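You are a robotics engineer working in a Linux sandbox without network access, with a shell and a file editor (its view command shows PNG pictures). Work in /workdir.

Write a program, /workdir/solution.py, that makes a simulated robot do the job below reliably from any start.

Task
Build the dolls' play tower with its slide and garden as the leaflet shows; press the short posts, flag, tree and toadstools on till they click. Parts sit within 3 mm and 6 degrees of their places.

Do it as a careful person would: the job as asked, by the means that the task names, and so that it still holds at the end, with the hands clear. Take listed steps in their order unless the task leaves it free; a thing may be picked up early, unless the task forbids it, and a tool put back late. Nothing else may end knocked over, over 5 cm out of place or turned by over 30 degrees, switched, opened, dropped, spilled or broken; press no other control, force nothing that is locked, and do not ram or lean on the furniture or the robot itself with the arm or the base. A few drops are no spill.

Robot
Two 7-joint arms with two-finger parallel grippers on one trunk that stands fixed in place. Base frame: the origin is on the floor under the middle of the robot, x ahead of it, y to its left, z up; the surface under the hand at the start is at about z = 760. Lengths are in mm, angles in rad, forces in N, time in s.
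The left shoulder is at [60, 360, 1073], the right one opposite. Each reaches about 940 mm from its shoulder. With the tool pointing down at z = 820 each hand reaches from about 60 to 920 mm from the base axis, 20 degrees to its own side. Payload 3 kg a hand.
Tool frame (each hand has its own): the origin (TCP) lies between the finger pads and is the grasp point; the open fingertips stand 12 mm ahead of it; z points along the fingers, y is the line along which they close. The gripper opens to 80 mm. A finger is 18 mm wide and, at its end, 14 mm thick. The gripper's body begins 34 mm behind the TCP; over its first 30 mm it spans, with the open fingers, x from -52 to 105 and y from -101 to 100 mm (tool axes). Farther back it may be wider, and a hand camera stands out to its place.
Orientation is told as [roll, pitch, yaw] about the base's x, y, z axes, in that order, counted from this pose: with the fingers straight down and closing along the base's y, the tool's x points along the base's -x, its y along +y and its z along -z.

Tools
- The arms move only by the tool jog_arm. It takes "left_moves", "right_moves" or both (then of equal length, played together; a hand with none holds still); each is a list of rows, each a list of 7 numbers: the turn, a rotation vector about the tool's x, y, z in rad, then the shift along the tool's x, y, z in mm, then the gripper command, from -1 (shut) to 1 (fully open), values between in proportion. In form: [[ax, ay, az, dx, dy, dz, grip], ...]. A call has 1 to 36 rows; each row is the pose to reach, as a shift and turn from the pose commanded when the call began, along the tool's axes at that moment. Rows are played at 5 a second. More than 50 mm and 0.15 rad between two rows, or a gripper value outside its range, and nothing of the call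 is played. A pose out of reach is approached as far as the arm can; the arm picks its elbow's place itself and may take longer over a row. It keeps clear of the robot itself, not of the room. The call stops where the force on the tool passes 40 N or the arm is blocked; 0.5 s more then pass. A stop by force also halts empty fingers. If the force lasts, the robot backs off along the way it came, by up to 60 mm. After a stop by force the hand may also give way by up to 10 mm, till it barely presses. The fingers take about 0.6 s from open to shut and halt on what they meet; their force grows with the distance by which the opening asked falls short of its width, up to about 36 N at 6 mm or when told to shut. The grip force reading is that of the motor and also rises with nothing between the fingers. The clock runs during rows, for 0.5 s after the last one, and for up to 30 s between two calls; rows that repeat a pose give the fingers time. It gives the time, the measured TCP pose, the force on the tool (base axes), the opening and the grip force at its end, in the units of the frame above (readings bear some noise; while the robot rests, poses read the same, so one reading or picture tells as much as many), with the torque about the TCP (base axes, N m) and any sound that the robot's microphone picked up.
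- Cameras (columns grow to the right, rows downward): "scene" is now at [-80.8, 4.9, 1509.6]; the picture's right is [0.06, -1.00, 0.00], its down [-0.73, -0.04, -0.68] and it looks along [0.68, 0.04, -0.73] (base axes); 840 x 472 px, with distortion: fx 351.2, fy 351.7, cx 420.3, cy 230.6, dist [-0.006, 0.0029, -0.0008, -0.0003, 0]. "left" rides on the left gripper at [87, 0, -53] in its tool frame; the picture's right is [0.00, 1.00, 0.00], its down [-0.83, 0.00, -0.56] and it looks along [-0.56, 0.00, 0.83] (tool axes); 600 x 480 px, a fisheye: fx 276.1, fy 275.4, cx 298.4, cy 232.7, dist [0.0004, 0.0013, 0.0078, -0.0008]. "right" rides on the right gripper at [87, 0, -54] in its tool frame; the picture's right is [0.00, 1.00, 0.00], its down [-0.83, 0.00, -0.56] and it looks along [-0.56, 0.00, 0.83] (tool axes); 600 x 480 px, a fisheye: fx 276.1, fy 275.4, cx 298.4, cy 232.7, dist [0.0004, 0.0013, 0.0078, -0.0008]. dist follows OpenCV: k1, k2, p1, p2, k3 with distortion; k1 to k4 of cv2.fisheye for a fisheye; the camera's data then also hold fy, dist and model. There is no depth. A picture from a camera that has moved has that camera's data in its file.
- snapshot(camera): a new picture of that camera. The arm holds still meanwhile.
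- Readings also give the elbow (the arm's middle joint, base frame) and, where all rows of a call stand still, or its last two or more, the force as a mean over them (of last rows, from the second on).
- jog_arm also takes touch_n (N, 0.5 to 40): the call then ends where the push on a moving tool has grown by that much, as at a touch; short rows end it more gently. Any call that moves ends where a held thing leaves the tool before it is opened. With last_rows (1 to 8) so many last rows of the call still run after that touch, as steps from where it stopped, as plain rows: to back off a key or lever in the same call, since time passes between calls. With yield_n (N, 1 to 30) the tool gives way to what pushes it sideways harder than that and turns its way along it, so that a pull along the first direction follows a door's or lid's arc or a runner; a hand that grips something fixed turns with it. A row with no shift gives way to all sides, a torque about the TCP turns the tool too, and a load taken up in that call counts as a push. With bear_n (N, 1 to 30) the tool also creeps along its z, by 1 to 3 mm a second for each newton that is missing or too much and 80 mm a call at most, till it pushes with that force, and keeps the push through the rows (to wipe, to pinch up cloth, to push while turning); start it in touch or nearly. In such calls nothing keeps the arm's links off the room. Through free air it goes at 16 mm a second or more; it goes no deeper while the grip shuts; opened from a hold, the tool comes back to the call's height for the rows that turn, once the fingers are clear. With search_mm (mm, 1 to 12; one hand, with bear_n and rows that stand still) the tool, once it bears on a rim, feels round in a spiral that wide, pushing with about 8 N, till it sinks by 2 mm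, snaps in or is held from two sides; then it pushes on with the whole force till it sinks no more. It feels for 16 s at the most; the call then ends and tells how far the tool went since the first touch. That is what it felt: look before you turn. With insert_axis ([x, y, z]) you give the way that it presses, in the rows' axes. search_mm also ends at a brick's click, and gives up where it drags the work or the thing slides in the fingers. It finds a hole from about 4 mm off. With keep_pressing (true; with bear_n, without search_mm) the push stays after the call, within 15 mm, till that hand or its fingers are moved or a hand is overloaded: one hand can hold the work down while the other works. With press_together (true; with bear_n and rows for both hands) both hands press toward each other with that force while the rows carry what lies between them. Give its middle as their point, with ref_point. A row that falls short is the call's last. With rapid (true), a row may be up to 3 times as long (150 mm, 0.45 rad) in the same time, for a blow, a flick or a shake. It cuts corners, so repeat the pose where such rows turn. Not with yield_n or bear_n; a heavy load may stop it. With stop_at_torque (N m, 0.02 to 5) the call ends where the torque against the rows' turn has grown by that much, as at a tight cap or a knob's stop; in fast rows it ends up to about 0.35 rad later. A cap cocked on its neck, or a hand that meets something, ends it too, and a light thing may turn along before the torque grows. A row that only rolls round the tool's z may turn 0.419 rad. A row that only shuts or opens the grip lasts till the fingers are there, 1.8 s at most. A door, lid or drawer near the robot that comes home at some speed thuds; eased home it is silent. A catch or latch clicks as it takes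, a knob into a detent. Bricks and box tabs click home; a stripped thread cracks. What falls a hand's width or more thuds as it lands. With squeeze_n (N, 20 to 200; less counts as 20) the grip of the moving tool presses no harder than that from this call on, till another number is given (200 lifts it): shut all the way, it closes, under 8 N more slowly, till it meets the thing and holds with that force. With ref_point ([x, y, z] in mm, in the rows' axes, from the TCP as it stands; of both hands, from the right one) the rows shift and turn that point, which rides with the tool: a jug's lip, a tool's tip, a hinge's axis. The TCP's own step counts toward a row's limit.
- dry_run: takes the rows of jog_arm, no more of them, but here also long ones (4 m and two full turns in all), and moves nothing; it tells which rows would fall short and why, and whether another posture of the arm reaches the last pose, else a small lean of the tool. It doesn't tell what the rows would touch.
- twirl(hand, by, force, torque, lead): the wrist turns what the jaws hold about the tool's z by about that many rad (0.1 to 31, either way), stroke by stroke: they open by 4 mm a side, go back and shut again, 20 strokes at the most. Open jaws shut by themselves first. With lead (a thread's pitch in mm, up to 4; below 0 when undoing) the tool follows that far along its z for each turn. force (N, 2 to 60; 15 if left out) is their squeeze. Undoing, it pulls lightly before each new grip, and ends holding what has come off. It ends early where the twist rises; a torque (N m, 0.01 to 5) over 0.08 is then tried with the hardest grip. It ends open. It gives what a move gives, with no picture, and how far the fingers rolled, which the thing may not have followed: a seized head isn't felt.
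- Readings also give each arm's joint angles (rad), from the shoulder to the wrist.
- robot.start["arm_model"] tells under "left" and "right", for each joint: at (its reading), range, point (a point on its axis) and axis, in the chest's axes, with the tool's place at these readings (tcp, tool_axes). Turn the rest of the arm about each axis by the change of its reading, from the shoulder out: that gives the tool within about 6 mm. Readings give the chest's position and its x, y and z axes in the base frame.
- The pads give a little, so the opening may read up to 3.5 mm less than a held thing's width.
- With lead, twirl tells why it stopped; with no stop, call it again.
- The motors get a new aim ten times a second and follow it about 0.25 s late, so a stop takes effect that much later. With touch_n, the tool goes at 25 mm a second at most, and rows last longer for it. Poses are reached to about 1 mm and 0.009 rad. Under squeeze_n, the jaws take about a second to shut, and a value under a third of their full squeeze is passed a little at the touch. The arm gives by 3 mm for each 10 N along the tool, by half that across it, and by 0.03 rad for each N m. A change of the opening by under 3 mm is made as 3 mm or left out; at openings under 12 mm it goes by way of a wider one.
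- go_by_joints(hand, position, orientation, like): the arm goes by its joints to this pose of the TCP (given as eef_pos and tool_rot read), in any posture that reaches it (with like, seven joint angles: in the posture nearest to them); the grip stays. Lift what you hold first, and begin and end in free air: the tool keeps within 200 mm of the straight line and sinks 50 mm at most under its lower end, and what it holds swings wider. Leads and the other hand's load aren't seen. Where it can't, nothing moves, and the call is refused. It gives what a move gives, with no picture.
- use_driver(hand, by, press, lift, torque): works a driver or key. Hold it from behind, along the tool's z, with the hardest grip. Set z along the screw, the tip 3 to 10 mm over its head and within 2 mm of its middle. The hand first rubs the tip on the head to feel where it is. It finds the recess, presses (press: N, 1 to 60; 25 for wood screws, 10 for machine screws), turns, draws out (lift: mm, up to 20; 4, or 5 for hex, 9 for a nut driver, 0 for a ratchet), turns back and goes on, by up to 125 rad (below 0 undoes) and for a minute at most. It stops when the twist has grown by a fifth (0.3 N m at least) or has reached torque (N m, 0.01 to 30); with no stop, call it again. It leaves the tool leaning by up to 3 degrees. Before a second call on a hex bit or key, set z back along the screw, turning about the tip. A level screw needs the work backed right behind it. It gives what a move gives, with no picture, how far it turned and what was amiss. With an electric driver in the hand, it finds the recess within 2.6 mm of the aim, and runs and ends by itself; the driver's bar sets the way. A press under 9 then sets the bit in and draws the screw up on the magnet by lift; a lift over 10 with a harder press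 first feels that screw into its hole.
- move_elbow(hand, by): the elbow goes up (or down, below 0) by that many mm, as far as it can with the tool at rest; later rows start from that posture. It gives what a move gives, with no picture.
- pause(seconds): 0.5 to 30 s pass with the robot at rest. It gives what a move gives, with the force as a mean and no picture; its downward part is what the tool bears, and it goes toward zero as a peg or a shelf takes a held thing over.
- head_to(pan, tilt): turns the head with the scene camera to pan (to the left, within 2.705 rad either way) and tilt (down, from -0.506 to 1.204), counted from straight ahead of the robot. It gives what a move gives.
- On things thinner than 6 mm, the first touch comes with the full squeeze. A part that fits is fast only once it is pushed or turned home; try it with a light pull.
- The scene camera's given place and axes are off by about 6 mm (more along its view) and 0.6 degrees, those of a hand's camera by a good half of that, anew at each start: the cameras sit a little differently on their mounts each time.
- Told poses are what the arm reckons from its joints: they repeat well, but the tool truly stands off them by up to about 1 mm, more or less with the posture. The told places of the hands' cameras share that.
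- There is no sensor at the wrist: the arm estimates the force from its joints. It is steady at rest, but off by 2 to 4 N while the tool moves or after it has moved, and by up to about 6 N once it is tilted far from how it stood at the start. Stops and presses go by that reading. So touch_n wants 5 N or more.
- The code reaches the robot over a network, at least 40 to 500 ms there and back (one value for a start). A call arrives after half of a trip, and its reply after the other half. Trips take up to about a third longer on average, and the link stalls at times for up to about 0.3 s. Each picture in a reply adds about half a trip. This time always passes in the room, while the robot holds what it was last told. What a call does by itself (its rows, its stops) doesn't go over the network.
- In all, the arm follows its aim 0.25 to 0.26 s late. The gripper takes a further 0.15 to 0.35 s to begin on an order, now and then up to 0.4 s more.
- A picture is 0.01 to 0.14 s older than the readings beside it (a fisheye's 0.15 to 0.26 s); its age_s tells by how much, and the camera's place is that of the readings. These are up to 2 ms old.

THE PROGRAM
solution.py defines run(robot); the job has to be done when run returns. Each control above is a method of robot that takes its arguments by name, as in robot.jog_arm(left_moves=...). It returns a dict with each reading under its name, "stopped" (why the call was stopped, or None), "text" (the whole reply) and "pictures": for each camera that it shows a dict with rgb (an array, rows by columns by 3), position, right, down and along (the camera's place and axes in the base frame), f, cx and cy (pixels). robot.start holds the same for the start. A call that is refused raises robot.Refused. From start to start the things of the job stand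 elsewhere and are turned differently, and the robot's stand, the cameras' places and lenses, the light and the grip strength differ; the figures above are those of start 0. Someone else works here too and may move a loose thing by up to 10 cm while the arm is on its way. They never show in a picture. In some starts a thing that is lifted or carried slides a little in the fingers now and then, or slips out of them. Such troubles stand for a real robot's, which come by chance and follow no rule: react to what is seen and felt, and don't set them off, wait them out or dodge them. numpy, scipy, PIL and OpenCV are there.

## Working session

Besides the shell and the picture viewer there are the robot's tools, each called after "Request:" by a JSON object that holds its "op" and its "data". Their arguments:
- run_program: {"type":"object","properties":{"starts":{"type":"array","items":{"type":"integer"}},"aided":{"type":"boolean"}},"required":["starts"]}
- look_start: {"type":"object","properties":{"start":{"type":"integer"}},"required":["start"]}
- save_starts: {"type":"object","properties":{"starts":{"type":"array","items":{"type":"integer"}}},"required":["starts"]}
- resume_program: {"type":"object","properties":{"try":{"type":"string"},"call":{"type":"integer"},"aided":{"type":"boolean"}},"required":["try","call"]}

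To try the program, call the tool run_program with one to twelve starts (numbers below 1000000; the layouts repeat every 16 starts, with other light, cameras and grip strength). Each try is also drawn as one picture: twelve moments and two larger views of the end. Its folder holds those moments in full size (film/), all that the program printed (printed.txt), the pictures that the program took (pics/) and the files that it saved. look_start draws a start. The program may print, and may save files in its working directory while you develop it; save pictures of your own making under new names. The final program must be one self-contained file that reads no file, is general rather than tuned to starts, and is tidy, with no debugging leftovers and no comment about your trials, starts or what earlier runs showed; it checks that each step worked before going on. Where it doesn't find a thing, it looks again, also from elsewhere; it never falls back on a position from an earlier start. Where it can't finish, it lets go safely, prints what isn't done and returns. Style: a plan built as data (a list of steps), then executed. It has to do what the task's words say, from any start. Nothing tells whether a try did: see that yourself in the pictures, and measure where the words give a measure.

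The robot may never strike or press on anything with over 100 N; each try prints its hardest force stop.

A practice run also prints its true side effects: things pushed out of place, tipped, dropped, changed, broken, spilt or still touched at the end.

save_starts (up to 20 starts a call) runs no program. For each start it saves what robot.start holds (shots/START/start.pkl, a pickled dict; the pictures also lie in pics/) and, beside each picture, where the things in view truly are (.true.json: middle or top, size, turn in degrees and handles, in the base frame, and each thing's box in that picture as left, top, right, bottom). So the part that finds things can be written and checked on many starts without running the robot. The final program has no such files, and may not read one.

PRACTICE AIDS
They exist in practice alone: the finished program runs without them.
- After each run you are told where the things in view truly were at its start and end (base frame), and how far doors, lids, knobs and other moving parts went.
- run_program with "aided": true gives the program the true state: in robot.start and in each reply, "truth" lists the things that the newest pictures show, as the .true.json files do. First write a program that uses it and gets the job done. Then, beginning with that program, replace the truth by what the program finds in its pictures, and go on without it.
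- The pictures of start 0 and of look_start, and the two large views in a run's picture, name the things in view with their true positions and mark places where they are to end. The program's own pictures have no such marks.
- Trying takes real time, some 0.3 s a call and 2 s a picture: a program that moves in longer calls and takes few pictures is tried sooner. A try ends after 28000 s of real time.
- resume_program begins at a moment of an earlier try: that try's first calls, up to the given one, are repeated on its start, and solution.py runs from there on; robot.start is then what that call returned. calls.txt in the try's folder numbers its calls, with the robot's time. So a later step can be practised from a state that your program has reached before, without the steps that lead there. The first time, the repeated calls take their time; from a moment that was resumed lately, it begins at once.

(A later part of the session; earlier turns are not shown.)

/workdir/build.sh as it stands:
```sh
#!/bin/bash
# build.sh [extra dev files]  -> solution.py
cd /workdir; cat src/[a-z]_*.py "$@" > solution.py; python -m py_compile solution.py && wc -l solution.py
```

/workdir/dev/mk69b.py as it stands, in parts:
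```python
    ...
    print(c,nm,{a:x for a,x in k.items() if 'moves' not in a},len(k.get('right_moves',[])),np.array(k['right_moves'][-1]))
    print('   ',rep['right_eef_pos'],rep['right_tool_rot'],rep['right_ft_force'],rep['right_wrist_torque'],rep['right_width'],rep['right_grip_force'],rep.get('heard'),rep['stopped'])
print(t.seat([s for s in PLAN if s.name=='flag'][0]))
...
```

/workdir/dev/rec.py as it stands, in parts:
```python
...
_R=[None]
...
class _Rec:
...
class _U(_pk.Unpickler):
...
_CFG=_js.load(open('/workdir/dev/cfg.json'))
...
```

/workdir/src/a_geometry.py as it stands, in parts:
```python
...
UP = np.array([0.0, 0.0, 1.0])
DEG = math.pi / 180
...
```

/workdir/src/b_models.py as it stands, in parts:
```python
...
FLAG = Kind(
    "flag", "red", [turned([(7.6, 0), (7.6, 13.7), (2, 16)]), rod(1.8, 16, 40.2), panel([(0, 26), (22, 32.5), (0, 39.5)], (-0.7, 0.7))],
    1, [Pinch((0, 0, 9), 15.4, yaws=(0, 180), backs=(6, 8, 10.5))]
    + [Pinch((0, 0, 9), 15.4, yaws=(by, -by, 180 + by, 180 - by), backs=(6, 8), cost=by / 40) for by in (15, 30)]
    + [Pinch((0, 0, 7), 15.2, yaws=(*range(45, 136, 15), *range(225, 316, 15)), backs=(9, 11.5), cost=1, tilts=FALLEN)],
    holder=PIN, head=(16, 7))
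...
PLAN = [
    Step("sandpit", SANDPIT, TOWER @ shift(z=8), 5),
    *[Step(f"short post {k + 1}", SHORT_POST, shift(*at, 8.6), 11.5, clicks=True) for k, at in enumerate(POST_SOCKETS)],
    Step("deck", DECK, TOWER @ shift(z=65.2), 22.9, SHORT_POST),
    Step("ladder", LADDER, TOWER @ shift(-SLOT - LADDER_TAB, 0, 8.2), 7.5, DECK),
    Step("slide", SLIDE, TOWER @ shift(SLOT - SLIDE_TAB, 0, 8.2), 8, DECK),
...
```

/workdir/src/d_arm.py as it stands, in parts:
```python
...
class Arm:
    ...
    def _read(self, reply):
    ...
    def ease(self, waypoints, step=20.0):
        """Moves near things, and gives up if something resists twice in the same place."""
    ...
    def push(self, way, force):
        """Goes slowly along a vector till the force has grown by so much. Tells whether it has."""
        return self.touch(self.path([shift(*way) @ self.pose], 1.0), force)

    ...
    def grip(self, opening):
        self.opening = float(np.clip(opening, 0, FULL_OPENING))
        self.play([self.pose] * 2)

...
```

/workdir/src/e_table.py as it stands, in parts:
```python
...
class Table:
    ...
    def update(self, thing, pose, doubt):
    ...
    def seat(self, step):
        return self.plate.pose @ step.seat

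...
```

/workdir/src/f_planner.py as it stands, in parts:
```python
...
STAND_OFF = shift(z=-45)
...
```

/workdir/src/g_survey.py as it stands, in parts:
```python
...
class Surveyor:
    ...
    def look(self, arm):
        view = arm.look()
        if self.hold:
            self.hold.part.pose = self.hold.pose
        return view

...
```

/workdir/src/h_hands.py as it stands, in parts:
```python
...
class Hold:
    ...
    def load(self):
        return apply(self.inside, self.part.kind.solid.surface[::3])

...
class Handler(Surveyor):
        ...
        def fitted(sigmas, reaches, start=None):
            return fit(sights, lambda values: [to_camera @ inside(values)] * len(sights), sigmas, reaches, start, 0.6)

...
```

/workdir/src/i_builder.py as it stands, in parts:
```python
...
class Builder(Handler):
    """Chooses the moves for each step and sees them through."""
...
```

```bash
cd /workdir && python - <<'EOF'
import json,glob
for f in sorted(glob.glob('shots/0/pics/*.true.json')):
    d=json.load(open(f))
    print(f,d.keys())
    for t in d['things']:
        if 'flag' in t['name']: print(t)
    for k in d:
        if k!='things': print(k,str(d[k])[:1500])
EOF
```

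```text
shots/0/pics/000_left.true.json dict_keys(['time_s', 'things'])
time_s 0.0
shots/0/pics/000_right.true.json dict_keys(['time_s', 'things'])
time_s 0.0
shots/0/pics/000_scene.true.json dict_keys(['time_s', 'things'])
time_s 0.0
```

```bash
cd /workdir && cat > dev/exp2.py <<'EOF'
def run(robot):
    r=_R[0]=_Rec(robot); r.base=_CFG['call']
    b=Builder.__new__(Builder); b.__dict__.update(_U(open(_CFG['state'],'rb')).load())
    for a in b.arms: a.robot=r; a._read(robot.start)
    arm=[a for a in b.arms if a.name==_CFG['arm']][0]; home=arm.pose; arm.opening=0.0; ims=[]
    t=b.table; flag=[p for p in t.parts if p.kind is FLAG][0]; step=[s for s in PLAN if s.kind is FLAG][0]; seat=t.seat(step)
    def say(n): print(n,(arm.pose-home)[:3,3],arm.force,arm.width,np.array(arm.reply[arm.name+'_wrist_torque']),arm.reply.get('heard'),(arm.reply['stopped'] or '')[:20])
    def shot(n='',held=True):
        v=arm.look(); p=seat.copy()
        if held: p[:3,3]=arm.pose[:3,3]-15*UP
        pose,res=t.fitted([v],FLAG,p,(3,3,3,.02,.02,.3),(14,8,4,2,2),flag)
        print('    ',n,'twist',round(res.values[5]/DEG,1),res.values[:3],round(res.share,2))
        im=(np.clip(v.rgb,0,1)*255).astype(np.uint8)[::-1,::-1][100:330,220:380].copy(); im=cv2.resize(im,None,fx=1.5,fy=1.5); cv2.putText(im,n,(3,18),0,.6,(0,0,255),2); ims.append(im); return v
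    try:
        exec(_CFG['exp'],{**globals(),**locals()})
    except Exception as e: print(_tb.format_exc())
    ims+=[ims[0]*0]*(-len(ims)%6)
    cv2.imwrite('exp.png',np.vstack([np.hstack(ims[k:k+6]) for k in range(0,len(ims),6)])[...,::-1])
EOF
python - <<'EOF'
import json
exp='''
shot('start')
arm.push(-UP*19.03,6); say('sunk'); shot('sunk')
arm.push(np.array([-0.93,-1.88,0]),6); say('centred'); shot('centred')
arm.grip(26.4); say('open'); shot('open')
arm.ease([arm.pose@STAND_OFF]); say('up'); shot('up',False)
'''
json.dump({'state':'/workdir/runs/036_start69/state_454.pkl','call':467,'arm':'right','exp':exp},open('/workdir/dev/cfg.json','w'))
EOF
./build.sh dev/rec.py dev/exp2.py
```

```text
2728 solution.py
```

Request:
{"op": "resume_program", "data": {"try": "036_start69", "call": 467}}

```text
start 69: the program ran to its end; ended at 1013 s after 9 calls; force stops 0; side effects: none; picture: runs/056_start69/film.png
truly, at the start (base frame, mm): tower lawn plate middle [630.0, -26.0, 770.0], turned 2.0 degrees; toy sandpit middle [819.0, -310.0, 773.0], turned -84.0 degrees; tall post middle [651.0, 247.0, 808.0], turned -89.0 degrees; tall post middle [652.0, 203.0, 808.0], turned -89.0 degrees; tall post middle [653.0, 159.0, 808.0], turned -89.0 degrees; tall post middle [653.0, 115.0, 808.0], turned -89.0 degrees; tower deck middle [740.0, 213.0, 776.0], turned -89.0 degrees; slide chute middle [903.0, -256.0, 804.0], turned -84.0 degrees; toy ladder middle [809.0, -220.0, 804.0], turned 96.0 degrees; toy railing middle [741.0, 119.0, 787.0], turned 1.0 degrees; toy railing middle [879.0, 121.0, 787.0], turned 1.0 degrees; tower roof middle [878.0, 213.0, 794.0], turned -89.0 degrees; short post middle [606.0, 246.0, 804.0], turned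 -89.0 degrees; short post middle [607.0, 202.0, 804.0], turned -89.0 degrees; short post middle [608.0, 158.0, 804.0], turned -89.0 degrees; short post middle [608.0, 114.0, 804.0], turned -89.0 degrees
truly, at the end (base frame, mm): tower lawn plate middle [629.0, -27.0, 770.0], turned 2.0 degrees; toy sandpit middle [590.0, -6.0, 777.0], turned -178.0 degrees; tall post middle [629.0, 35.0, 878.0], turned -176.0 degrees; tall post middle [549.0, 32.0, 878.0], turned -72.0 degrees; tall post middle [552.0, -48.0, 878.0], turned -87.0 degrees; tall post middle [632.0, -45.0, 878.0], turned 2.0 degrees; tower deck middle [591.0, -6.0, 829.0], turned 2.0 degrees; slide chute middle [692.0, -1.0, 808.0], turned 3.0 degrees; toy ladder middle [528.0, -9.0, 808.0], turned -178.0 degrees; toy railing middle [592.0, -49.0, 847.0], turned -178.0 degrees; toy railing middle [589.0, 36.0, 847.0], turned -177.0 degrees; tower roof middle [590.0, -6.0, 944.0], turned -88.0 degrees; short post middle [629.0, 35.0, 809.0], turned -146.0 degrees; short post middle [632.0, -45.0, 809.0], turned -12.0 degrees; short post middle [549.0, 32.0, 809.0], turned -72.0 degrees; short post middle [552.0, -48.0, 809.0], turned -72.0 degrees
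     start twist 0.2 [-0.21  0.05 -0.15] 0.84
sunk [ -0.2   0.5 -13.2] [-0.6 -1.1  1.6] 14.8 [-0.05  0.   -0.01] snap stopped in row 18 (r
     sunk twist -1.7 [-0.62 -0.22  0.14] 0.86
centred [ -1.5  -1.6 -12.9] [-1.2 -1.7  2.1] 14.8 [ 0.   -0.02 -0.03] None 
     centred twist 0.5 [-0.6   0.06  0.14] 0.95
open [ -1.5  -1.6 -13. ] [-1.3 -1.7  1.6] 26.7 [-0.03 -0.08 -0.02] None 
     open twist -3.2 [-0.19  1.14  1.01] 0.95
up [-1.7 -1.8 31.8] [-2.  -0.6 -0.1] 26.7 [-0.02 -0.15 -0.12] None 
     up twist 10.1 [-0.99  1.21  0.44] 0.93
```

View /workdir/runs/056_start69/exp.png

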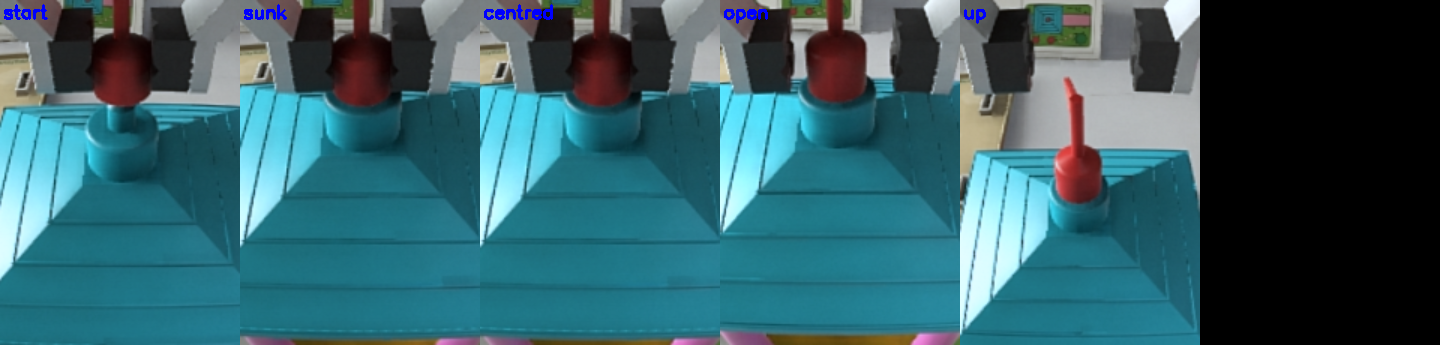

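```bash
cd /workdir && ls runs/056_start69/pics | head -20 && python - <<'EOF'
import cv2,glob,numpy as np
fs=sorted(glob.glob('runs/056_start69/pics/*right.png'))
print(fs)
ims=[cv2.resize(cv2.imread(f)[::-1,::-1][0:200,250:350].copy(),None,fx=3,fy=3,interpolation=cv2.INTER_CUBIC) for f in fs[-5:]]
cv2.imwrite('pics/v.png',np.hstack(ims))
EOF
```

```text
517_right.json
517_right.png
518_right.json
518_right.png
520_right.json
520_right.png
522_right.json
522_right.png
524_right.json
524_right.png
526_right.json
526_right.png
['runs/056_start69/pics/517_right.png', 'runs/056_start69/pics/518_right.png', 'runs/056_start69/pics/520_right.png', 'runs/056_start69/pics/522_right.png', 'runs/056_start69/pics/524_right.png', 'runs/056_start69/pics/526_right.png']
```

View /workdir/pics/v.png

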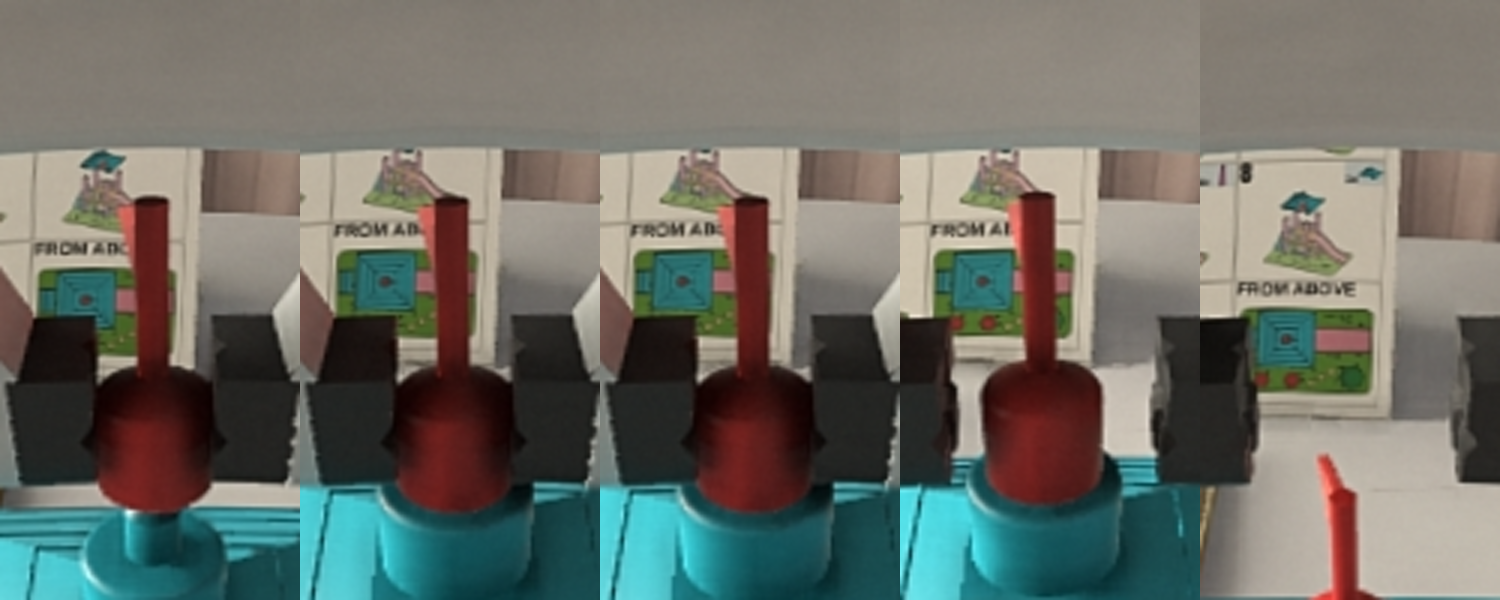

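```bash
cd /workdir/dev && cat tflag3.py tflag4.py; cat ../src/c_vision.py
```

```text
from core import *
import re,core
core.trace=lambda *a:None
ims=[]
for f in ('036_start69','036_start71','036_start65','051_start116'):
    d='/workdir/runs/'+f; tr=open(d+'/trace.txt').read()
    seg=tr[tr.index('state flag'):]; seg=seg[:seg.index('\n',seg.index('placed flag'))]
    print(f,'\n'.join(l for l in seg.split('\n') if re.search('lined|sunk|heard|press|centred|search|TROUBLE',l)))
    holds=[int(x) for x in re.findall(r'\[(\d+)\] hold',seg)][-1:]; rel=int(re.findall(r'\[(\d+)\] released',seg)[-1]); pl=int(re.findall(r'\[(\d+)\] placed flag',seg)[-1])
    n=min(k for k in (int(x.split('state_')[1][:-4]) for x in glob.glob(d+'/state_*.pkl')) if k>=pl)
    R=Replay(f); last=[k+1 for k,(nm,_,_) in enumerate(R.log) if nm=='snapshot'][-4:]
    b,views=views_of(f,holds+[rel,pl]+last[1:],n)
    t=b.table; flag=[p for p in t.parts if p.kind is FLAG][0]
    seat=t.seat(flag.step)
    for k,v in enumerate(views):
        pose,r=t.fitted([v],FLAG,shift(z=12.5*(k==0))@seat,(3,3,3,.01,.01,.001),(14,8,4,2,2),flag)
        im=overlay(v,[(FLAG.looks[0][0],inverse(v.pose)@pose)],size=(270,300),pad=8); cv2.putText(im,f'{f[9:]}',(3,18),0,.6,(0,0,255),2); ims.append(im)
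save('v',tile(ims,6))
from core import *
import re,core
core.trace=lambda *a:None
for d in sorted(glob.glob('/workdir/runs/0*_start*')):
    f=os.path.basename(d)
    if f[:3]<'024' or not os.path.exists(d+'/rec.pkl') or not os.path.exists(d+'/trace.txt'): continue
    tr=open(d+'/trace.txt').read()
    if 'placed flag' not in tr or 'state flag' not in tr: continue
    try:
        seg=tr[tr.index('state flag'):]; seg=seg[:seg.index('\n',seg.index('placed flag'))]
        seg=seg[seg.rindex('=='):]
        hold=int(re.findall(r'\[(\d+)\] hold',seg)[-1]); rel=int(re.findall(r'\[(\d+)\] released',seg)[-1]); pl=int(re.findall(r'\[(\d+)\] placed flag',seg)[-1])
        n=min(k for k in (int(x.split('state_')[1][:-4]) for x in glob.glob(d+'/state_*.pkl')) if k>=pl)
        b,views=views_of(f,[hold,rel,pl],n)
        t=b.table; flag=[p for p in t.parts if p.kind is FLAG][0]; seat=t.seat(flag.step)
        out=[]
        for v in views[1:]:
            pose,r=t.fitted([v],FLAG,seat,(3,3,3,.02,.02,.3),(14,8,4,2,2),flag); out.append(f'{r.values[5]/DEG:5.1f}')
        c=re.findall(r'centred \[(.*?)\]',seg); c=(np.array(c[0].split(),float)@views[0].tool[:3,:3])[:2] if c else None
        ev=''.join({'sunk':'s','heard':'!','pressed':'p','search':'F','lined':'l'}.get(l.split()[1],'') for l in seg.split('\n') if len(l.split())>1)
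        print(f'{f:14}',*out,f'{ev:10}',c,re.findall(r'sunk (\[.*?\] \[.*?\])',seg)[-1],seg.split('\n')[0][13:28])
    except Exception as e: print(f,repr(e))
# ---------------------------------------------------------------------------
# Pictures and fitting outlines to them
# ---------------------------------------------------------------------------

# Each colour's ranges of hue (degrees) and saturation.
COLOURS = {
    "red": [(-10, 13, 0.45, 2), (-5, 8, 0.3, 2)], "brown": [(13, 30, 0.3, 0.74), (13, 48, 0.46, 0.72)],
    "yellow": [(32, 60, 0.6, 2)], "sand": [(18, 62, 0.14, 2)], "lawn": [(71, 115, 0.3, 2)], "leaf": [(99, 150, 0.23, 2)],
    "teal": [(160, 204, 0.28, 2)], "blue": [(200, 236, 0.3, 2)], "purple": [(244, 294, 0.2, 2)],
    "magenta": [(298, 344, 0.26, 2)], "pink": [(-32, 14, 0.16, 0.56)],
}


def ramp(values, middle, width):
    return np.clip((values - middle) / width + 0.5, 0, 1)


def told_pose(picture):
    """The camera's pose as the robot tells it."""
    left, _, right = np.linalg.svd(np.array([picture["right"], picture["down"], picture["along"]], float).T)
    pose = shift(*picture["position"])
    pose[:3, :3] = left @ right
    return pose


def white_balance(picture):
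    """The gains that make the white palm at the picture's foot look white."""
    palm = np.median(np.asarray(picture["rgb"])[-40:-10, 200:-200, :3].reshape(-1, 3), axis=0) + 1
    return (palm.mean() / palm).astype(np.float32)


class View:
    """A hand camera's picture with its lens, its pose, and how likely each pixel has a colour."""

    def __init__(self, picture, arm):
        self.arm, self.told = arm, told_pose(picture)
        self.focal = np.array([picture["f"], picture.get("fy", picture["f"])], float)
        self.centre = np.array([picture["cx"], picture["cy"]], float)
        self.dist = np.array(picture.get("dist", np.zeros(4)), float)
        rgb = np.asarray(picture["rgb"], np.float32)[..., :3] / 255
        self.size = np.array(rgb.shape[1::-1])
        self.rgb = rgb * arm.white_balance
        self.narrow_white = False     # whether white counts only on narrow things that are lighter than what lies round them

    @property
    def pose(self):
        return self.told @ self.arm.mount

    def _bend(self, angle):
        square = angle * angle
        k = self.dist
        return 1 + square * (k[0] + square * (k[1] + square * (k[2] + square * k[3])))

    def pixels(self, points):
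        """Where points in the camera's frame show."""
        off = np.hypot(points[..., :1], points[..., 1:2]) + 1e-9
        angle = np.arctan2(off, points[..., 2:])
        return points[..., :2] / off * angle * self._bend(np.minimum(angle, 1.3)) * self.focal + self.centre

    def rays(self, pixels):
        """The directions in the camera's frame that show at these pixels."""
        flat = (pixels - self.centre) / self.focal
        bent = np.linalg.norm(flat, axis=-1, keepdims=True) + 1e-9
        angle = bent
        for _ in range(5):
            angle = bent / self._bend(angle)
        return np.concatenate([flat / bent * np.sin(angle), np.cos(angle)], -1)

    def shows(self, pixels, margin=4):
        inside = ((pixels > margin) & (pixels < self.size - 1 - margin)).all(-1)
        return inside & (np.linalg.norm((pixels - self.centre) / self.focal, axis=-1) < 1.05)

    @cached_property
    def coarse_rays(self):
        """The directions in the base frame that show at every fourth pixel."""
        return self.rays(np.mgrid[:self.size[1]:4, :self.size[0]:4][::-1].transpose(1, 2, 0) + 1.5) @ self.pose[:3, :3].T

    def depths(self, shape, pose):
        """How far away a shape at a pose is along the coarse rays; infinite where they miss it."""
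        eye, rays = apply(inverse(pose), self.pose[:3, 3]), self.coarse_rays @ pose[:3, :3]
        near = np.linalg.norm(np.cross(rays, shape.middle - eye), axis=-1) < shape.radius
        depths = np.full(near.shape, np.inf, np.float32)
        depths[near] = shape.entry(eye, rays[near])
        return depths

    def enlarged(self, coarse):
        return cv2.resize(coarse.astype(np.float32), tuple(map(int, self.size)))

    @cached_property
    def open_part(self):
        """1 where the picture shows the room, 0 outside the lens's circle and on the hand."""
        return self.enlarged(np.isinf(self.depths(self.hand, self.tool)) & self.shows(self.pixels(self.coarse_rays @ self.pose[:3, :3])))

    @lru_cache(maxsize=64)
    def likely(self, colour):
        """How likely each pixel has a colour; "bare" stands for those of the table, the trays and the plate."""
        if colour == "bare":
            return np.maximum.reduce([self.likely(one) for one in ("white", "sand", "lawn")])
        hue, saturation, value = cv2.split(cv2.cvtColor(cv2.GaussianBlur(self.rgb, (0, 0), 0.7), cv2.COLOR_RGB2HSV))
        if colour in COLOURS:
            chance = ramp(value, 0.08, 0.06) * np.maximum.reduce([
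                ramp(-np.abs(wrap(hue - (first + last) / 2, 360)), (first - last) / 2, 6)
                * ramp(saturation, least, 0.1) * ramp(-saturation, -most, 0.1) for first, last, least, most in COLOURS[colour]])
            if colour == "leaf":
                apples = cv2.dilate(self.likely("red"), np.ones((3, 3))) * cv2.dilate(chance, np.ones((9, 9)))
                chance = np.minimum(chance + apples, 1)
        elif colour == "white":
            chance = ramp(-saturation, -0.19, 0.1) * ramp(value, 0.28, 0.1)
        elif colour == "bright":
            palest = np.clip(0.75 * cv2.blur(saturation, (41, 41)), 0.19, 0.28)
            white = ramp(palest - saturation, 0, 0.08) * ramp(value, 0.22, 0.1)
            nearby = cv2.blur(value * white, (9, 9)) / (cv2.blur(white, (9, 9)) + 1e-3)
            chance = white * ramp(value / (nearby + 1e-3), 0.89, 0.12)
            if self.narrow_white:
                grey = cv2.GaussianBlur(self.rgb.min(2), (0, 0), 0.7)
                chance *= ramp(cv2.morphologyEx(grey, cv2.MORPH_TOPHAT, np.ones((27, 27))) / (grey + 1e-3), 0.12, 0.08)
        else:
            chance = ramp(-value / (cv2.blur(value, (41, 41)) + 1e-3), -0.55, 0.3)
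        return chance.astype(np.float32)


def sample(image, pixels):
    """The image's values at a two-dimensional array of pixels."""
    return cv2.remap(image, pixels.astype(np.float32), None, cv2.INTER_LINEAR)


@dataclass
class Edges:
    """Outline points of a model and the picture's edges that were found beside them."""
    points: np.ndarray
    normals: np.ndarray
    weights: np.ndarray
    focal: float
    sought: float = 0.0       # the length of the outline in view
    filled: float = 0.0       # of that, with the colour on its inside
    blind: float = 0.0        # of that, with the colour on both sides

    def misses(self, pose):
        """By how many pixels the points miss their edges, with the model at this pose in the camera's frame."""
        return (unit(apply(pose, self.points)) * self.normals).sum(1) * self.focal


def unhidden(rays, depths, blockers):
    """Which of a camera's rays get as far as their depths past the (shape, pose) blockers."""
    clear = np.ones(len(rays), bool)
    for shape, pose in blockers:
        back = inverse(pose)
        clear[clear] = shape.entry(back[:3, 3], rays[clear] @ back[:3, :3].T) > depths[clear] - 1
    return clear


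def find_edges(view, shape, colour, pose, reach, blockers=()):
    """Seeks the rim of a colour within reach (pixels) of the outline of a shape at a pose in the camera's frame."""
    points, tangents, outward = shape.outline(inverse(pose)[:3, 3])
    seen = apply(pose, points)
    tangents, outward = tangents @ pose[:3, :3].T, outward @ pose[:3, :3].T
    depth, rays = np.linalg.norm(seen, axis=1), unit(seen)
    pixels = view.pixels(seen)
    keep = view.shows(pixels)
    for side in (-0.008, 0.008):
        keep[keep] = unhidden((rays + side * outward)[keep], depth[keep], blockers)
    if not keep.any():
        return Edges(np.zeros((0, 3)), np.zeros((0, 3)), np.zeros(0), view.focal[0])
    points, tangents, outward, depth, rays, pixels = (a[keep] for a in (points, tangents, outward, depth, rays, pixels))
    lengths = np.minimum(np.linalg.norm(np.cross(rays, tangents), axis=1) / depth * view.focal[0], 3)
    across = unit(view.pixels(rays + 0.002 * outward) - pixels)

    pad = 9
    offsets = np.arange(-int(2 * reach) - pad, int(2 * reach) + pad + 1) / 2
    lines = pixels[:, None] + across[:, None] * offsets[:, None]
    likely = sample(view.likely(colour), lines)
    summed = np.cumsum(likely, axis=1)
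    spots = np.arange(pad, len(offsets) - pad)
    drop = (summed[:, spots - 1] - summed[:, spots - 5] - summed[:, spots + 4] + summed[:, spots]) / 4
    best = np.argmax(drop * (1 - 0.4 * (offsets[spots] / reach) ** 2), axis=1)
    row = np.arange(len(points))
    found = drop[row, best] > 0.35
    spot = spots[best]

    colours = sample(view.rgb, lines)[row[:, None], spot[:, None] + np.arange(-7, 8)]
    contrast = unit(colours[:, 2:5].mean(1) - colours[:, 10:13].mean(1))
    profile = (colours * contrast[:, None]).sum(2)
    slope = profile[:, :-4] + profile[:, 1:-3] - profile[:, 3:-1] - profile[:, 4:]
    peak = np.argmax(slope[:, 1:-1], axis=1) + 1
    before, at, after = (slope[row, peak + k] for k in (-1, 0, 1))
    found &= (at >= before) & (at >= after) & (at > 0.02)
    fine = 0.5 * (before - after) / np.minimum(before - 2 * at + after, -1e-6)
    offset = offsets[spot] + (peak - 5 + np.clip(fine, -1, 1)) / 2

    normals = unit(np.cross(view.rays(pixels + across * offset[:, None]), tangents))
    normals *= np.sign((normals * outward).sum(1))[:, None]
    filled = likely[:, (offsets > -3.2) & (offsets < -0.7)].max(1) > 0.5
    blind = ~found & (likely[:, np.abs(offsets) < 2.7].min(1) > 0.5)
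    return Edges(points[found], normals[found], lengths[found], view.focal[0], lengths.sum(), lengths @ filled, lengths @ blind)


@dataclass
class Fit:
    values: np.ndarray
    matched: float            # the length of the outline that lies on an edge
    sought: float             # the length of the outline in view
    share: float              # the matched part of the outline, leaving out where no edge could show
    filled: float             # the part of the outline with the colour on its inside
    against: Callable         # gives, for other values, the matched length that they would clearly miss

    @property
    def faint(self):
        return self.share > 0.28 and self.filled > 0.5 and self.matched > 100

    @property
    def good(self):
        return self.share > 0.45 and self.filled > 0.6

    @property
    def sure(self):
        return self.share > 0.65 and self.filled > 0.78

    @property
    def score(self):
        return self.matched * self.share * self.filled


def fit(sights, poses_at, sigmas, reaches=(8, 4, 2), start=None, swell=0.25):
    """Finds the values that lay outlines best on the pictures' edges.

    sights lists (view, shape, colour, blockers); poses_at(values) gives each sight's pose in its camera's
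    frame; sigmas tell how far from 0 each value is expected, and swell by how many pixels the whole outline
    may look larger or smaller than it is.
    """
    sigmas = np.append(sigmas, swell)
    values = np.zeros(len(sigmas)) if start is None else np.append(start, 0.0)
    for reach in reaches:
        edges = [find_edges(view, shape, colour, pose, reach, blockers)
                 for (view, shape, colour, blockers), pose in zip(sights, poses_at(values[:-1]))]
        lengths = np.concatenate([e.weights for e in edges])

        def misses(at):
            return np.concatenate([e.misses(pose) for e, pose in zip(edges, poses_at(at[:-1]))]) + at[-1]

        now = misses(values)
        slopes = np.column_stack([(misses(values + 1e-5 * step) - now) / 1e-5 for step in np.eye(len(values))])
        change = np.zeros(len(values))
        for scale in np.geomspace(reach / 1.5, max(reach / 5, 0.4), 6):
            weights = 0.3 * lengths / (1 + ((now + slopes @ change) / scale) ** 2) ** 2
            stiffness = slopes.T @ (slopes * weights[:, None]) + np.diag(sigmas ** -2)
            change = -np.linalg.solve(stiffness, slopes.T @ (weights * now) + values / sigmas ** 2)
        values = values + change
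    on_edge = lengths * (np.abs(misses(values)) < 1.2)
    sought, filled, blind = np.sum([(e.sought, e.filled, e.blind) for e in edges], axis=0)
    return Fit(values[:-1], on_edge.sum(), sought, on_edge.sum() / max(sought - blind, 0.6 * sought, 1), filled / max(sought, 1),
               lambda other: on_edge @ (np.abs(misses(np.append(other, values[-1]))) > 3))


def level_grid(step):
    """Points at z = 0 all over the part of the table that the arms may reach."""
    return np.stack(np.meshgrid(np.arange(250, 1050, step), np.arange(-700, 700, step), 0.0, indexing="ij"), -1)[:, :, 0]


def flat_guesses(views, kind, floor):
    """Lists (score, pose) where a large flat rectangle of the kind's colour may lie."""
    step, half = 5.0, kind.looks[0][0].high
    cells = level_grid(step) + UP * (floor + half[2])
    votes, voters = 0, 0.1
    for view in views:
        pixels = view.pixels(apply(inverse(view.pose), cells))
        shown = sample(view.open_part, pixels)
        votes += sample(view.likely(kind.colour) - 0.8 * view.likely("bare"), pixels) * shown
        voters += sample(view.likely("bare"), pixels) * shown
    span = np.arange(-46, 47) * step
    window = np.stack(np.meshgrid(span, span, 0.0, indexing="ij"), -1)[:, :, 0]
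    yaws = np.arange(0, math.pi, 3 * DEG)
    scores = []
    for yaw in yaws:
        outside = (np.abs(apply(turn(z=-yaw), window)[..., :2]) - half[:2]).max(-1)
        within, band = outside < 0, (outside > 3) & (outside < 18)
        scores.append(cv2.filter2D(votes / voters, -1, within / within.sum() - band / band.sum(), borderType=cv2.BORDER_CONSTANT))
    best, best_yaw = np.max(scores, axis=0), yaws[np.argmax(scores, axis=0)]
    peaks = np.argwhere((best == cv2.dilate(best, np.ones((25, 25), np.uint8))) & (best > 0.15))
    return [(float(best[i, j]), shift(*cells[i, j, :2], floor) @ turn(z=best_yaw[i, j] + flip))
            for i, j in peaks for flip in (0, math.pi)[:2 // kind.folds]]


def likely_cells(views, kind, cells, step):
    """Marks the cells of a level grid where the views show a patch of the kind's colour that is not too large."""
    radius = kind.solid.radius / step
    near, large = (np.ones((2 * int(size * radius) + 1,) * 2, np.uint8) for size in (0.45, 1.1))
    votes, voters = 0, 0
    for view in views:
        pixels = view.pixels(apply(inverse(view.pose), cells))
        shown = sample(view.open_part, pixels)
        patch = (sample(view.likely(kind.colour), pixels) * shown > 0.5).astype(np.uint8)
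        votes = votes + cv2.dilate(cv2.morphologyEx(patch, cv2.MORPH_TOPHAT, large), near) * shown
        voters = voters + shown
    return votes > np.maximum(0.6 * voters, 0.5)


def outline_scores(views, kind, pose, offsets, width):
    """How well the kind's outline parts its colour from the rest, at a pose shifted by each of the offsets."""
    shape = kind.looks[0][0]
    total, weight = 0, 0.3
    for view in views:
        in_camera = inverse(view.pose) @ pose
        shifts = offsets @ view.pose[:3, :3]
        middles = apply(in_camera, shape.middle) + shifts
        shown = sample(view.open_part, view.pixels(middles)[None])[0]
        points, _, outward = shape.outline(inverse(in_camera)[:3, 3], 30)
        if not shown.any() or not len(points):
            continue
        aside = outward * max(width, 1.5 * np.linalg.norm(middles[0]) / view.focal[0])
        pixels = view.pixels((apply(in_camera, np.vstack([points - aside, points + aside])) + shifts[:, None]).astype(np.float32))
        inner, outer = np.hsplit(sample(view.likely(kind.colour), pixels), 2)
        open_part = sample(view.open_part, pixels[:, len(points):])
        total = total + ((inner - outer) * open_part).mean(1) * shown
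        weight = weight + open_part.mean(1) * shown
    return total / weight + np.zeros(len(offsets))


def guesses(views, kind, rest, floor, allowed):
    """Lists (score, pose) where the kind may lie in a resting pose; floor and allowed are functions of points."""
    middle = apply(rest, kind.looks[0][0].middle)
    step = float(np.clip(kind.solid.radius / 16, 2.5, 8))
    cells = level_grid(step)
    cells[..., 2] = floor(cells) + middle[2]
    cells = cells[likely_cells(views, kind, cells, step) & allowed(cells)]
    folds = kind.folds if lean(rest) < 0.1 else 1
    yaws = np.arange(0, 2 * math.pi / folds, min(1.8 * step / kind.solid.radius, 0.3)) if folds else [0.0]
    tiles = np.unique(cells[:, :2] // (14 * step), axis=0, return_inverse=True)[1].ravel()
    found = []
    for tile in np.unique(tiles):
        spots = cells[tiles == tile]
        for yaw in yaws:
            pose = shift(*spots.mean(0)) @ turn(z=yaw) @ shift(*-middle) @ rest
            offsets = spots - spots.mean(0)
            scores = outline_scores(views, kind, pose, offsets, step)
            found.append((float(scores.max()), shift(*offsets[scores.argmax()]) @ pose))
    return found


def guesses_at(views, kind, spot):
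    """Lists (score, pose) for the kind in every attitude, with its middle near a spot."""
    shape = kind.looks[0][0]
    step = max(shape.radius / 8, 2.5)
    offsets = np.array(list(product(range(-2, 3), repeat=3))) * step
    found = []
    for attitude in kind.attitudes:
        pose = shift(*spot) @ attitude @ shift(*-shape.surface.mean(0))
        scores = outline_scores(views, kind, pose, offsets, step)
        found.append((float(scores.max()), shift(*offsets[scores.argmax()]) @ pose))
    return found
```

```bash
cd /workdir && cat src/f_planner.py | sed -n 1,235p; grep -n "def fitted" -A22 src/e_table.py; grep -n "def sights" -A22 src/e_table.py
```

```text
# ---------------------------------------------------------------------------
# Choosing grips and ways
# ---------------------------------------------------------------------------

# The least gap that each of the hand's boxes keeps from other things.
BOX_GAPS = np.array([1.5, 2, 2, 3, 4, 4, 5, 5, 6, 8], np.float32)
# By how much those gaps may be cut where there is no other way.
SQUEEZE = 1.3
FOREARM_RADIUS = 70.0
GREATEST_LEAN = 74 * DEG
TILTS = [0] + [sign * tilt for tilt in [*range(8, 57, 8), *range(60, 73, 4), 80, 90, *range(100, 175, 8)] for sign in (1, -1)] + [180]
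# How far back along its fingers the hand stops to look before it takes a part and after it has let go.
STAND_OFF = shift(z=-45)
# How far a part rises plumb once it is free of what held it.
LIFT = 14.0
# By how much a part may lean more or less than planned when it is let go.
TOPPLE_MARGIN = 7 * DEG
# The cost from which a move is awkward, and that from which it is not made.
AWKWARD_COST, WORST_COST = 35.0, 60.0


def box_gaps(boxes, points):
    """The distance from each box, mirrored in y, to the nearest of the points."""
    points = points[(points[:, 2] < 45) & (np.abs(points[:, :2]) < 145).all(1)]
    x, y, z = points[:, 0], np.abs(points[:, 1]), points[:, 2]
    squares = sum(np.maximum(np.maximum(boxes[:, 0, k, None] - along, along - boxes[:, 1, k, None]), 0) ** 2
                  for k, along in enumerate((x, y, z)))
    return np.sqrt(squares.min(1, initial=900))


def in_frame(pose, points):
    return (points - pose[:3, 3].astype(np.float32)) @ pose[:3, :3].astype(np.float32)


def taper(points):
    """By how much more than 2 mm the points between the pads are wider with either edge of the pads than without it."""
    return max(np.ptp(points[:, 1]) - min(np.ptp(points[side * points[:, 0] < 5, 1]) for side in (1, -1)) - 2, 0)


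@cache
def swept_boxes(opening, closing=0.0):
    """The hand's boxes with all the room that they pass through on the way in, and as each finger closes by so much."""
    boxes = hand_boxes(opening).copy()
    boxes[:, 0, 2] = -400
    boxes[:3, 0, 1] -= closing
    return boxes


@cache
def hand_corners(opening):
    corners = np.array([box(*corners.T) for corners in hand_boxes(opening)])
    return np.concatenate([corners, corners * [1, -1, 1]], axis=1)


@dataclass(eq=False)
class Grip:
    pinch: Pinch
    frame: np.ndarray         # at the pinch, with y from pad to pad, in the part's frame
    tool: np.ndarray          # in the part's frame
    opening: float
    cost: float


@cache
def grips(kind):
    """The ways in which the hand fits round a kind of part, simplest first."""
    found = []
    for pinch in kind.pinches:
        for yaw in pinch.yaws:
            for tilt in [tilt for tilt in TILTS if pinch.tilts[0] <= abs(tilt) <= pinch.tilts[1]]:
                for rank, back in enumerate(pinch.backs):
                    frame = shift(*pinch.point) @ turn(z=yaw * DEG)
                    tool = frame @ turn(y=tilt * DEG) @ FINGERS_DOWN @ shift(-pinch.corner * np.sign(tilt), 0, -back)
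                    cost = pinch.cost + 0.6 * rank + min((tilt / 25) ** 2, 2 + abs(tilt) / 20)
                    grip = Grip(pinch, frame, tool, max(pinch.width + 11, 15.0), cost)
                    points = in_frame(tool, kind.solid.surface.astype(np.float32))
                    if (box_gaps(swept_boxes(grip.opening), points).min() > 1
                            and box_gaps(hand_boxes(pinch.width + 1)[1:], points).min() > 0.5):
                        found.append(grip)
    return sorted(found, key=lambda grip: grip.cost)


def presses(kind):
    """The ways in which the fingertips can stand just over a kind of part to press on it."""
    height, opening = kind.head
    pinch = Pinch((0, 0, height), opening)
    frames = [shift(z=height + 5) @ turn(z=yaw) for yaw in (0, math.pi)]
    return [Grip(pinch, frame, frame @ turn(y=tilt * DEG) @ FINGERS_DOWN @ shift(z=-12), opening, (tilt / 8) ** 2)
            for frame in frames for tilt in TILTS[:7]]


@dataclass
class Reach:
    """One hand's way to hold a part where it lies, or where it is to lie."""
    arm: Arm
    grip: Grip
    part: np.ndarray
    tool: np.ndarray
    cost: float


@dataclass
class Move:
    """A part's way from where it lies to its seat, or to where it is set aside."""
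    part: Thing
    take: Reach
    put: Reach
    cost: float
    travel: float             # how deep the part goes into what takes it
    step: Step = None


class Planner:
    """Judges poses and ways of the hands among the things on the table, leaving out those that are handled."""

    def __init__(self, table, *handled, ahead=()):
        self.table = table
        self.points = table.obstacles(handled, ahead)
        self.crops, self.known = {}, {}

    def near(self, pose):
        """The obstacles and the clutter that a hand at about this pose could touch."""
        cell = tuple((pose[:3, 3] / 20).round())
        if cell not in self.crops:
            middle = np.array(cell) * 20
            self.crops[cell] = [points[(np.linalg.norm(points[:, :2] - middle[:2], axis=1) < 300) & (points[:, 2] > middle[2] - 90)]
                                for points in (self.points, self.table.clutter)]
        return self.crops[cell]

    def room(self, arm, pose, opening, swept=False):
        """By how much the hand and forearm stay clear of the kit and the surface, and of the clutter."""
        boxes = swept_boxes(opening, 4.0) if swept else hand_boxes(opening)
        corners = apply(pose, hand_corners(opening))
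        above = (corners[..., 2] - self.table.floor(corners)).min(1) - BOX_GAPS
        if above.min() < -SQUEEZE:
            return float(above.min()), 0.0
        forearm = arm.forearm(pose).astype(np.float32)
        rooms = []
        for points in self.near(pose):
            high = points[points[:, 2] > forearm[:, 2].min() - FOREARM_RADIUS - 25]
            to_forearm = np.linalg.norm(high[:, None] - forearm, axis=2).min(initial=forearm[:, 2].min() - self.table.height - 30)
            rooms.append(min((box_gaps(boxes, in_frame(pose, points)) - BOX_GAPS).min(), to_forearm - FOREARM_RADIUS))
        return float(min(rooms[0], above[2:].min(), above[:2].min() if above[:2].min() < 0 else math.inf)), float(rooms[1])

    def overhang(self, pose, opening):
        """How far the hand stands out low over the part of the table where other things are."""
        corners = apply(pose, hand_corners(opening)).reshape(-1, 3)
        lowness = np.clip((self.table.height + 270 - corners[:, 2]) / 120, 0, 1)
        return float(max((self.table.beyond_work(corners) * lowness).max(), 0))

    def strain(self, arm, pose, opening, lift, bound):
        """How awkward a pose is from which the hand rises straight by lift; infinite if that is over bound."""
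        raised = shift(z=lift) @ pose
        if not all(map(arm.reaches, (pose, raised, pose @ STAND_OFF))):
            return math.inf
        spin = arm.spin(pose)
        cost = ((max(abs(arm.stretch(raised) - 490) - 160, 0) / 40) ** 2 + 0.05 * abs(spin)
                + 3 * max(1 - min(spin - SPIN_RANGE[0], SPIN_RANGE[1] - spin) / 0.4, 0) ** 2
                + (max(self.overhang(pose, opening) - 20, 0) / 45) ** 2 + (max(-pose[2, 0] - 0.55, 0) / 0.07) ** 2
                + (max(ARM_GAP + 70 - arm.gap_to_other(pose), 0) / 35) ** 2
                + sum(3.0 for bad in arm.failures if distance(pose, bad) < 15 and angle_between(pose, bad) < 0.2))
        for at in (pose, raised):
            if cost >= bound:
                return math.inf
            room, to_clutter = self.room(arm, at, opening, swept=True)
            if room < -SQUEEZE:
                return math.inf
            cost += 0.5 * (max(7 - room, 0) / 4) ** 2 + 12 * max(-room, 0) + (max(12 - to_clutter, 0) / 4) ** 2
        return cost if cost < bound else math.inf

    def reach(self, arm, grip, kind, pose, lift, bound=WORST_COST, taking=False):
        """The least awkward way to hold a part at a pose with this grip, or None."""
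        key = arm, grip, pose.tobytes(), lift
        best, tried = self.known.get(key, (None, 0.0))
        if not best and tried < bound:
            tried, cant = bound, grip.pinch.cant * DEG * taking
            if not kind.folds and lean(pose) > 0.1:
                pose = pose @ turn(z=math.atan2(pose[2, 1], pose[2, 0]))
            for askew in (0, cant, -cant) if cant else (0,):
                for alike in [alike for alike in kind.turns if (pose @ alike @ grip.tool)[2, 2] < -math.cos(GREATEST_LEAN)]:
                    tool, extra = pose @ alike @ grip.tool @ turn(x=askew), 3.0 * (askew != 0)
                    cost = extra + self.strain(arm, tool, grip.opening, lift, (best.cost if best else bound) - extra)
                    if cost < math.inf:
                        best = Reach(arm, grip, pose @ alike, tool, cost)
            self.known[key] = best, tried
        return best if best and best.cost < bound else None

    def transfer(self, arms, part, target, travel, bound):
        """The best move under a bound of cost that brings a part to a pose in one grip, or None."""
        best, lift = None, self.table.depth(part) + LIFT
        for grip in grips(part.kind):
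            for arm in arms:
                take = self.reach(arm, grip, part.kind, part.pose, lift, bound - grip.cost, taking=True)
                put = take and self.reach(arm, grip, part.kind, target, travel + LIFT, bound - grip.cost - take.cost)
                if put:
                    best = Move(part, take, put, grip.cost + take.cost + put.cost, travel)
                    bound = best.cost
        return best

    def lay_outs(self, arms, part):
        """Yields moves that lay a part on the bare table, first those after which it rests most nearly upright."""
        kind, options = part.kind, {}
        for grip in grips(kind):
            for arm in arms:
                take = self.reach(arm, grip, kind, part.pose, self.table.depth(part) + LIFT, taking=True)
                for tilt in np.arange(-32, 66, 4) * DEG if take else []:
                    attitude = turn(y=-tilt) @ FINGERS_DOWN @ inverse(grip.tool)
                    options.setdefault(tuple(attitude[2, :3].round(2)), []).append((take, attitude))
        ranked = []
        for alike in options.values():
            leans = [lean(kind.toppled(turn(y=off) @ alike[0][1])) for off in (-TOPPLE_MARGIN, TOPPLE_MARGIN)]
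            fall = abs(lean(alike[0][1]) - max(leans))
            ranked += [(take.cost + take.grip.cost + 12 * max(leans) + 6 * fall, take, attitude) for take, attitude in alike]
        for merit, take, attitude in sorted(ranked, key=lambda option: option[0]):
            arm, grip, moves = take.arm, take.grip, []
            for cost, spot in self.table.free_spots(part)[:4]:
                for yaw in np.arange(8) * math.pi / 4:
                    pose = shift(*spot) @ turn(z=yaw) @ kind.grounded(attitude)
                    strain = self.strain(arm, pose @ grip.tool, grip.opening, LIFT, 12)
                    if strain < math.inf:
                        moves.append(Move(part, take, Reach(arm, grip, pose, pose @ grip.tool, strain), merit + cost + strain, 0.0))
            yield from sorted(moves, key=lambda move: move.cost)[:4]

    def grab(self, arms, part):
        """A way to get any portion of a part between the pads, so that it is drawn into line as they shut, or None."""
        points = apply(part.pose, part.kind.solid.surface).astype(np.float32)
        low, high, centre = points.min(0), points.max(0), points.mean(0)
        step, options = max(part.kind.solid.radius / 5, 7), []
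        levels = {max(low[2] + 2, high[2] - depth) for depth in (36, 20, 8)}
        for yaw, tilt, level in product(np.arange(0, 360, 15) * DEG, np.array([-26, 0, 18, 32, 44]) * DEG, levels):
            attitude = turn(z=yaw) @ turn(y=-tilt) @ FINGERS_DOWN
            height = level - apply(attitude, hand_corners(0)[0])[:, 2].min()
            for x, y in product(*(np.arange(low[k] - 28, high[k] + 29, step) for k in (0, 1))):
                tool = shift(x, y, height) @ attitude
                local = in_frame(tool, points)
182:    def fitted(self, views, kind, pose, sigmas=LYING, reaches=(6, 3, 2), without=None):
183-        """The pose near the given one that the views show, and how well they do."""
184-        sights = self.sights(views, kind, pose, without)
185-        to_cameras = [inverse(sight[0].pose) for sight in sights]
186-
187-        def poses_at(values):
188-            moved = varied(kind, pose, values)
189-            return [to_camera @ moved for to_camera in to_cameras]
190-
191-        result = fit(sights, poses_at, sigmas, reaches)
192-        return varied(kind, pose, result.values), result
193-
194-    def overlaps(self, kind, pose, without=None, leeway=0.03):
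195-        """Whether a kind at this pose would be in the same place as a known thing."""
196-        points = apply(pose, kind.solid.surface[::5])
197-        middle = apply(pose, kind.solid.middle)
198-        for thing in self.trays if kind is TRAY else self.parts:
199-            apart = np.linalg.norm(thing.middle - middle)
200-            if thing is without or thing.lost or apart > thing.kind.solid.radius + kind.solid.radius:
201-                continue
202-            within = (thing.kind.solid.gap(apply(inverse(thing.pose), points)) < -1).mean()
203-            if apart < 10 or within > (0.03 if thing.kind.colour == kind.colour else leeway):
204-                return True
174:    def sights(self, views, kind, pose, without=None):
175-        """What there is to fit of a kind at about this pose; the posts that are fast in the plate count as a part of it."""
176-        looks = [(shape, colour, without) for shape, colour in kind.looks]
177-        if kind is PLATE:
178-            looks.append((PLATE_HOLES, "dark", None))
179-            looks += [(part.step.shape, part.kind.colour, part) for part in self.parts if part.step and part.kind is SHORT_POST]
180-        return [(view, shape, colour, self.blockers(view, kind, pose, itself)) for view in views for shape, colour, itself in looks]
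181-
182-    def fitted(self, views, kind, pose, sigmas=LYING, reaches=(6, 3, 2), without=None):
183-        """The pose near the given one that the views show, and how well they do."""
184-        sights = self.sights(views, kind, pose, without)
185-        to_cameras = [inverse(sight[0].pose) for sight in sights]
186-
187-        def poses_at(values):
188-            moved = varied(kind, pose, values)
189-            return [to_camera @ moved for to_camera in to_cameras]
190-
191-        result = fit(sights, poses_at, sigmas, reaches)
192-        return varied(kind, pose, result.values), result
193-
194-    def overlaps(self, kind, pose, without=None, leeway=0.03):
195-        """Whether a kind at this pose would be in the same place as a known thing."""
196-        points = apply(pose, kind.solid.surface[::5])
```

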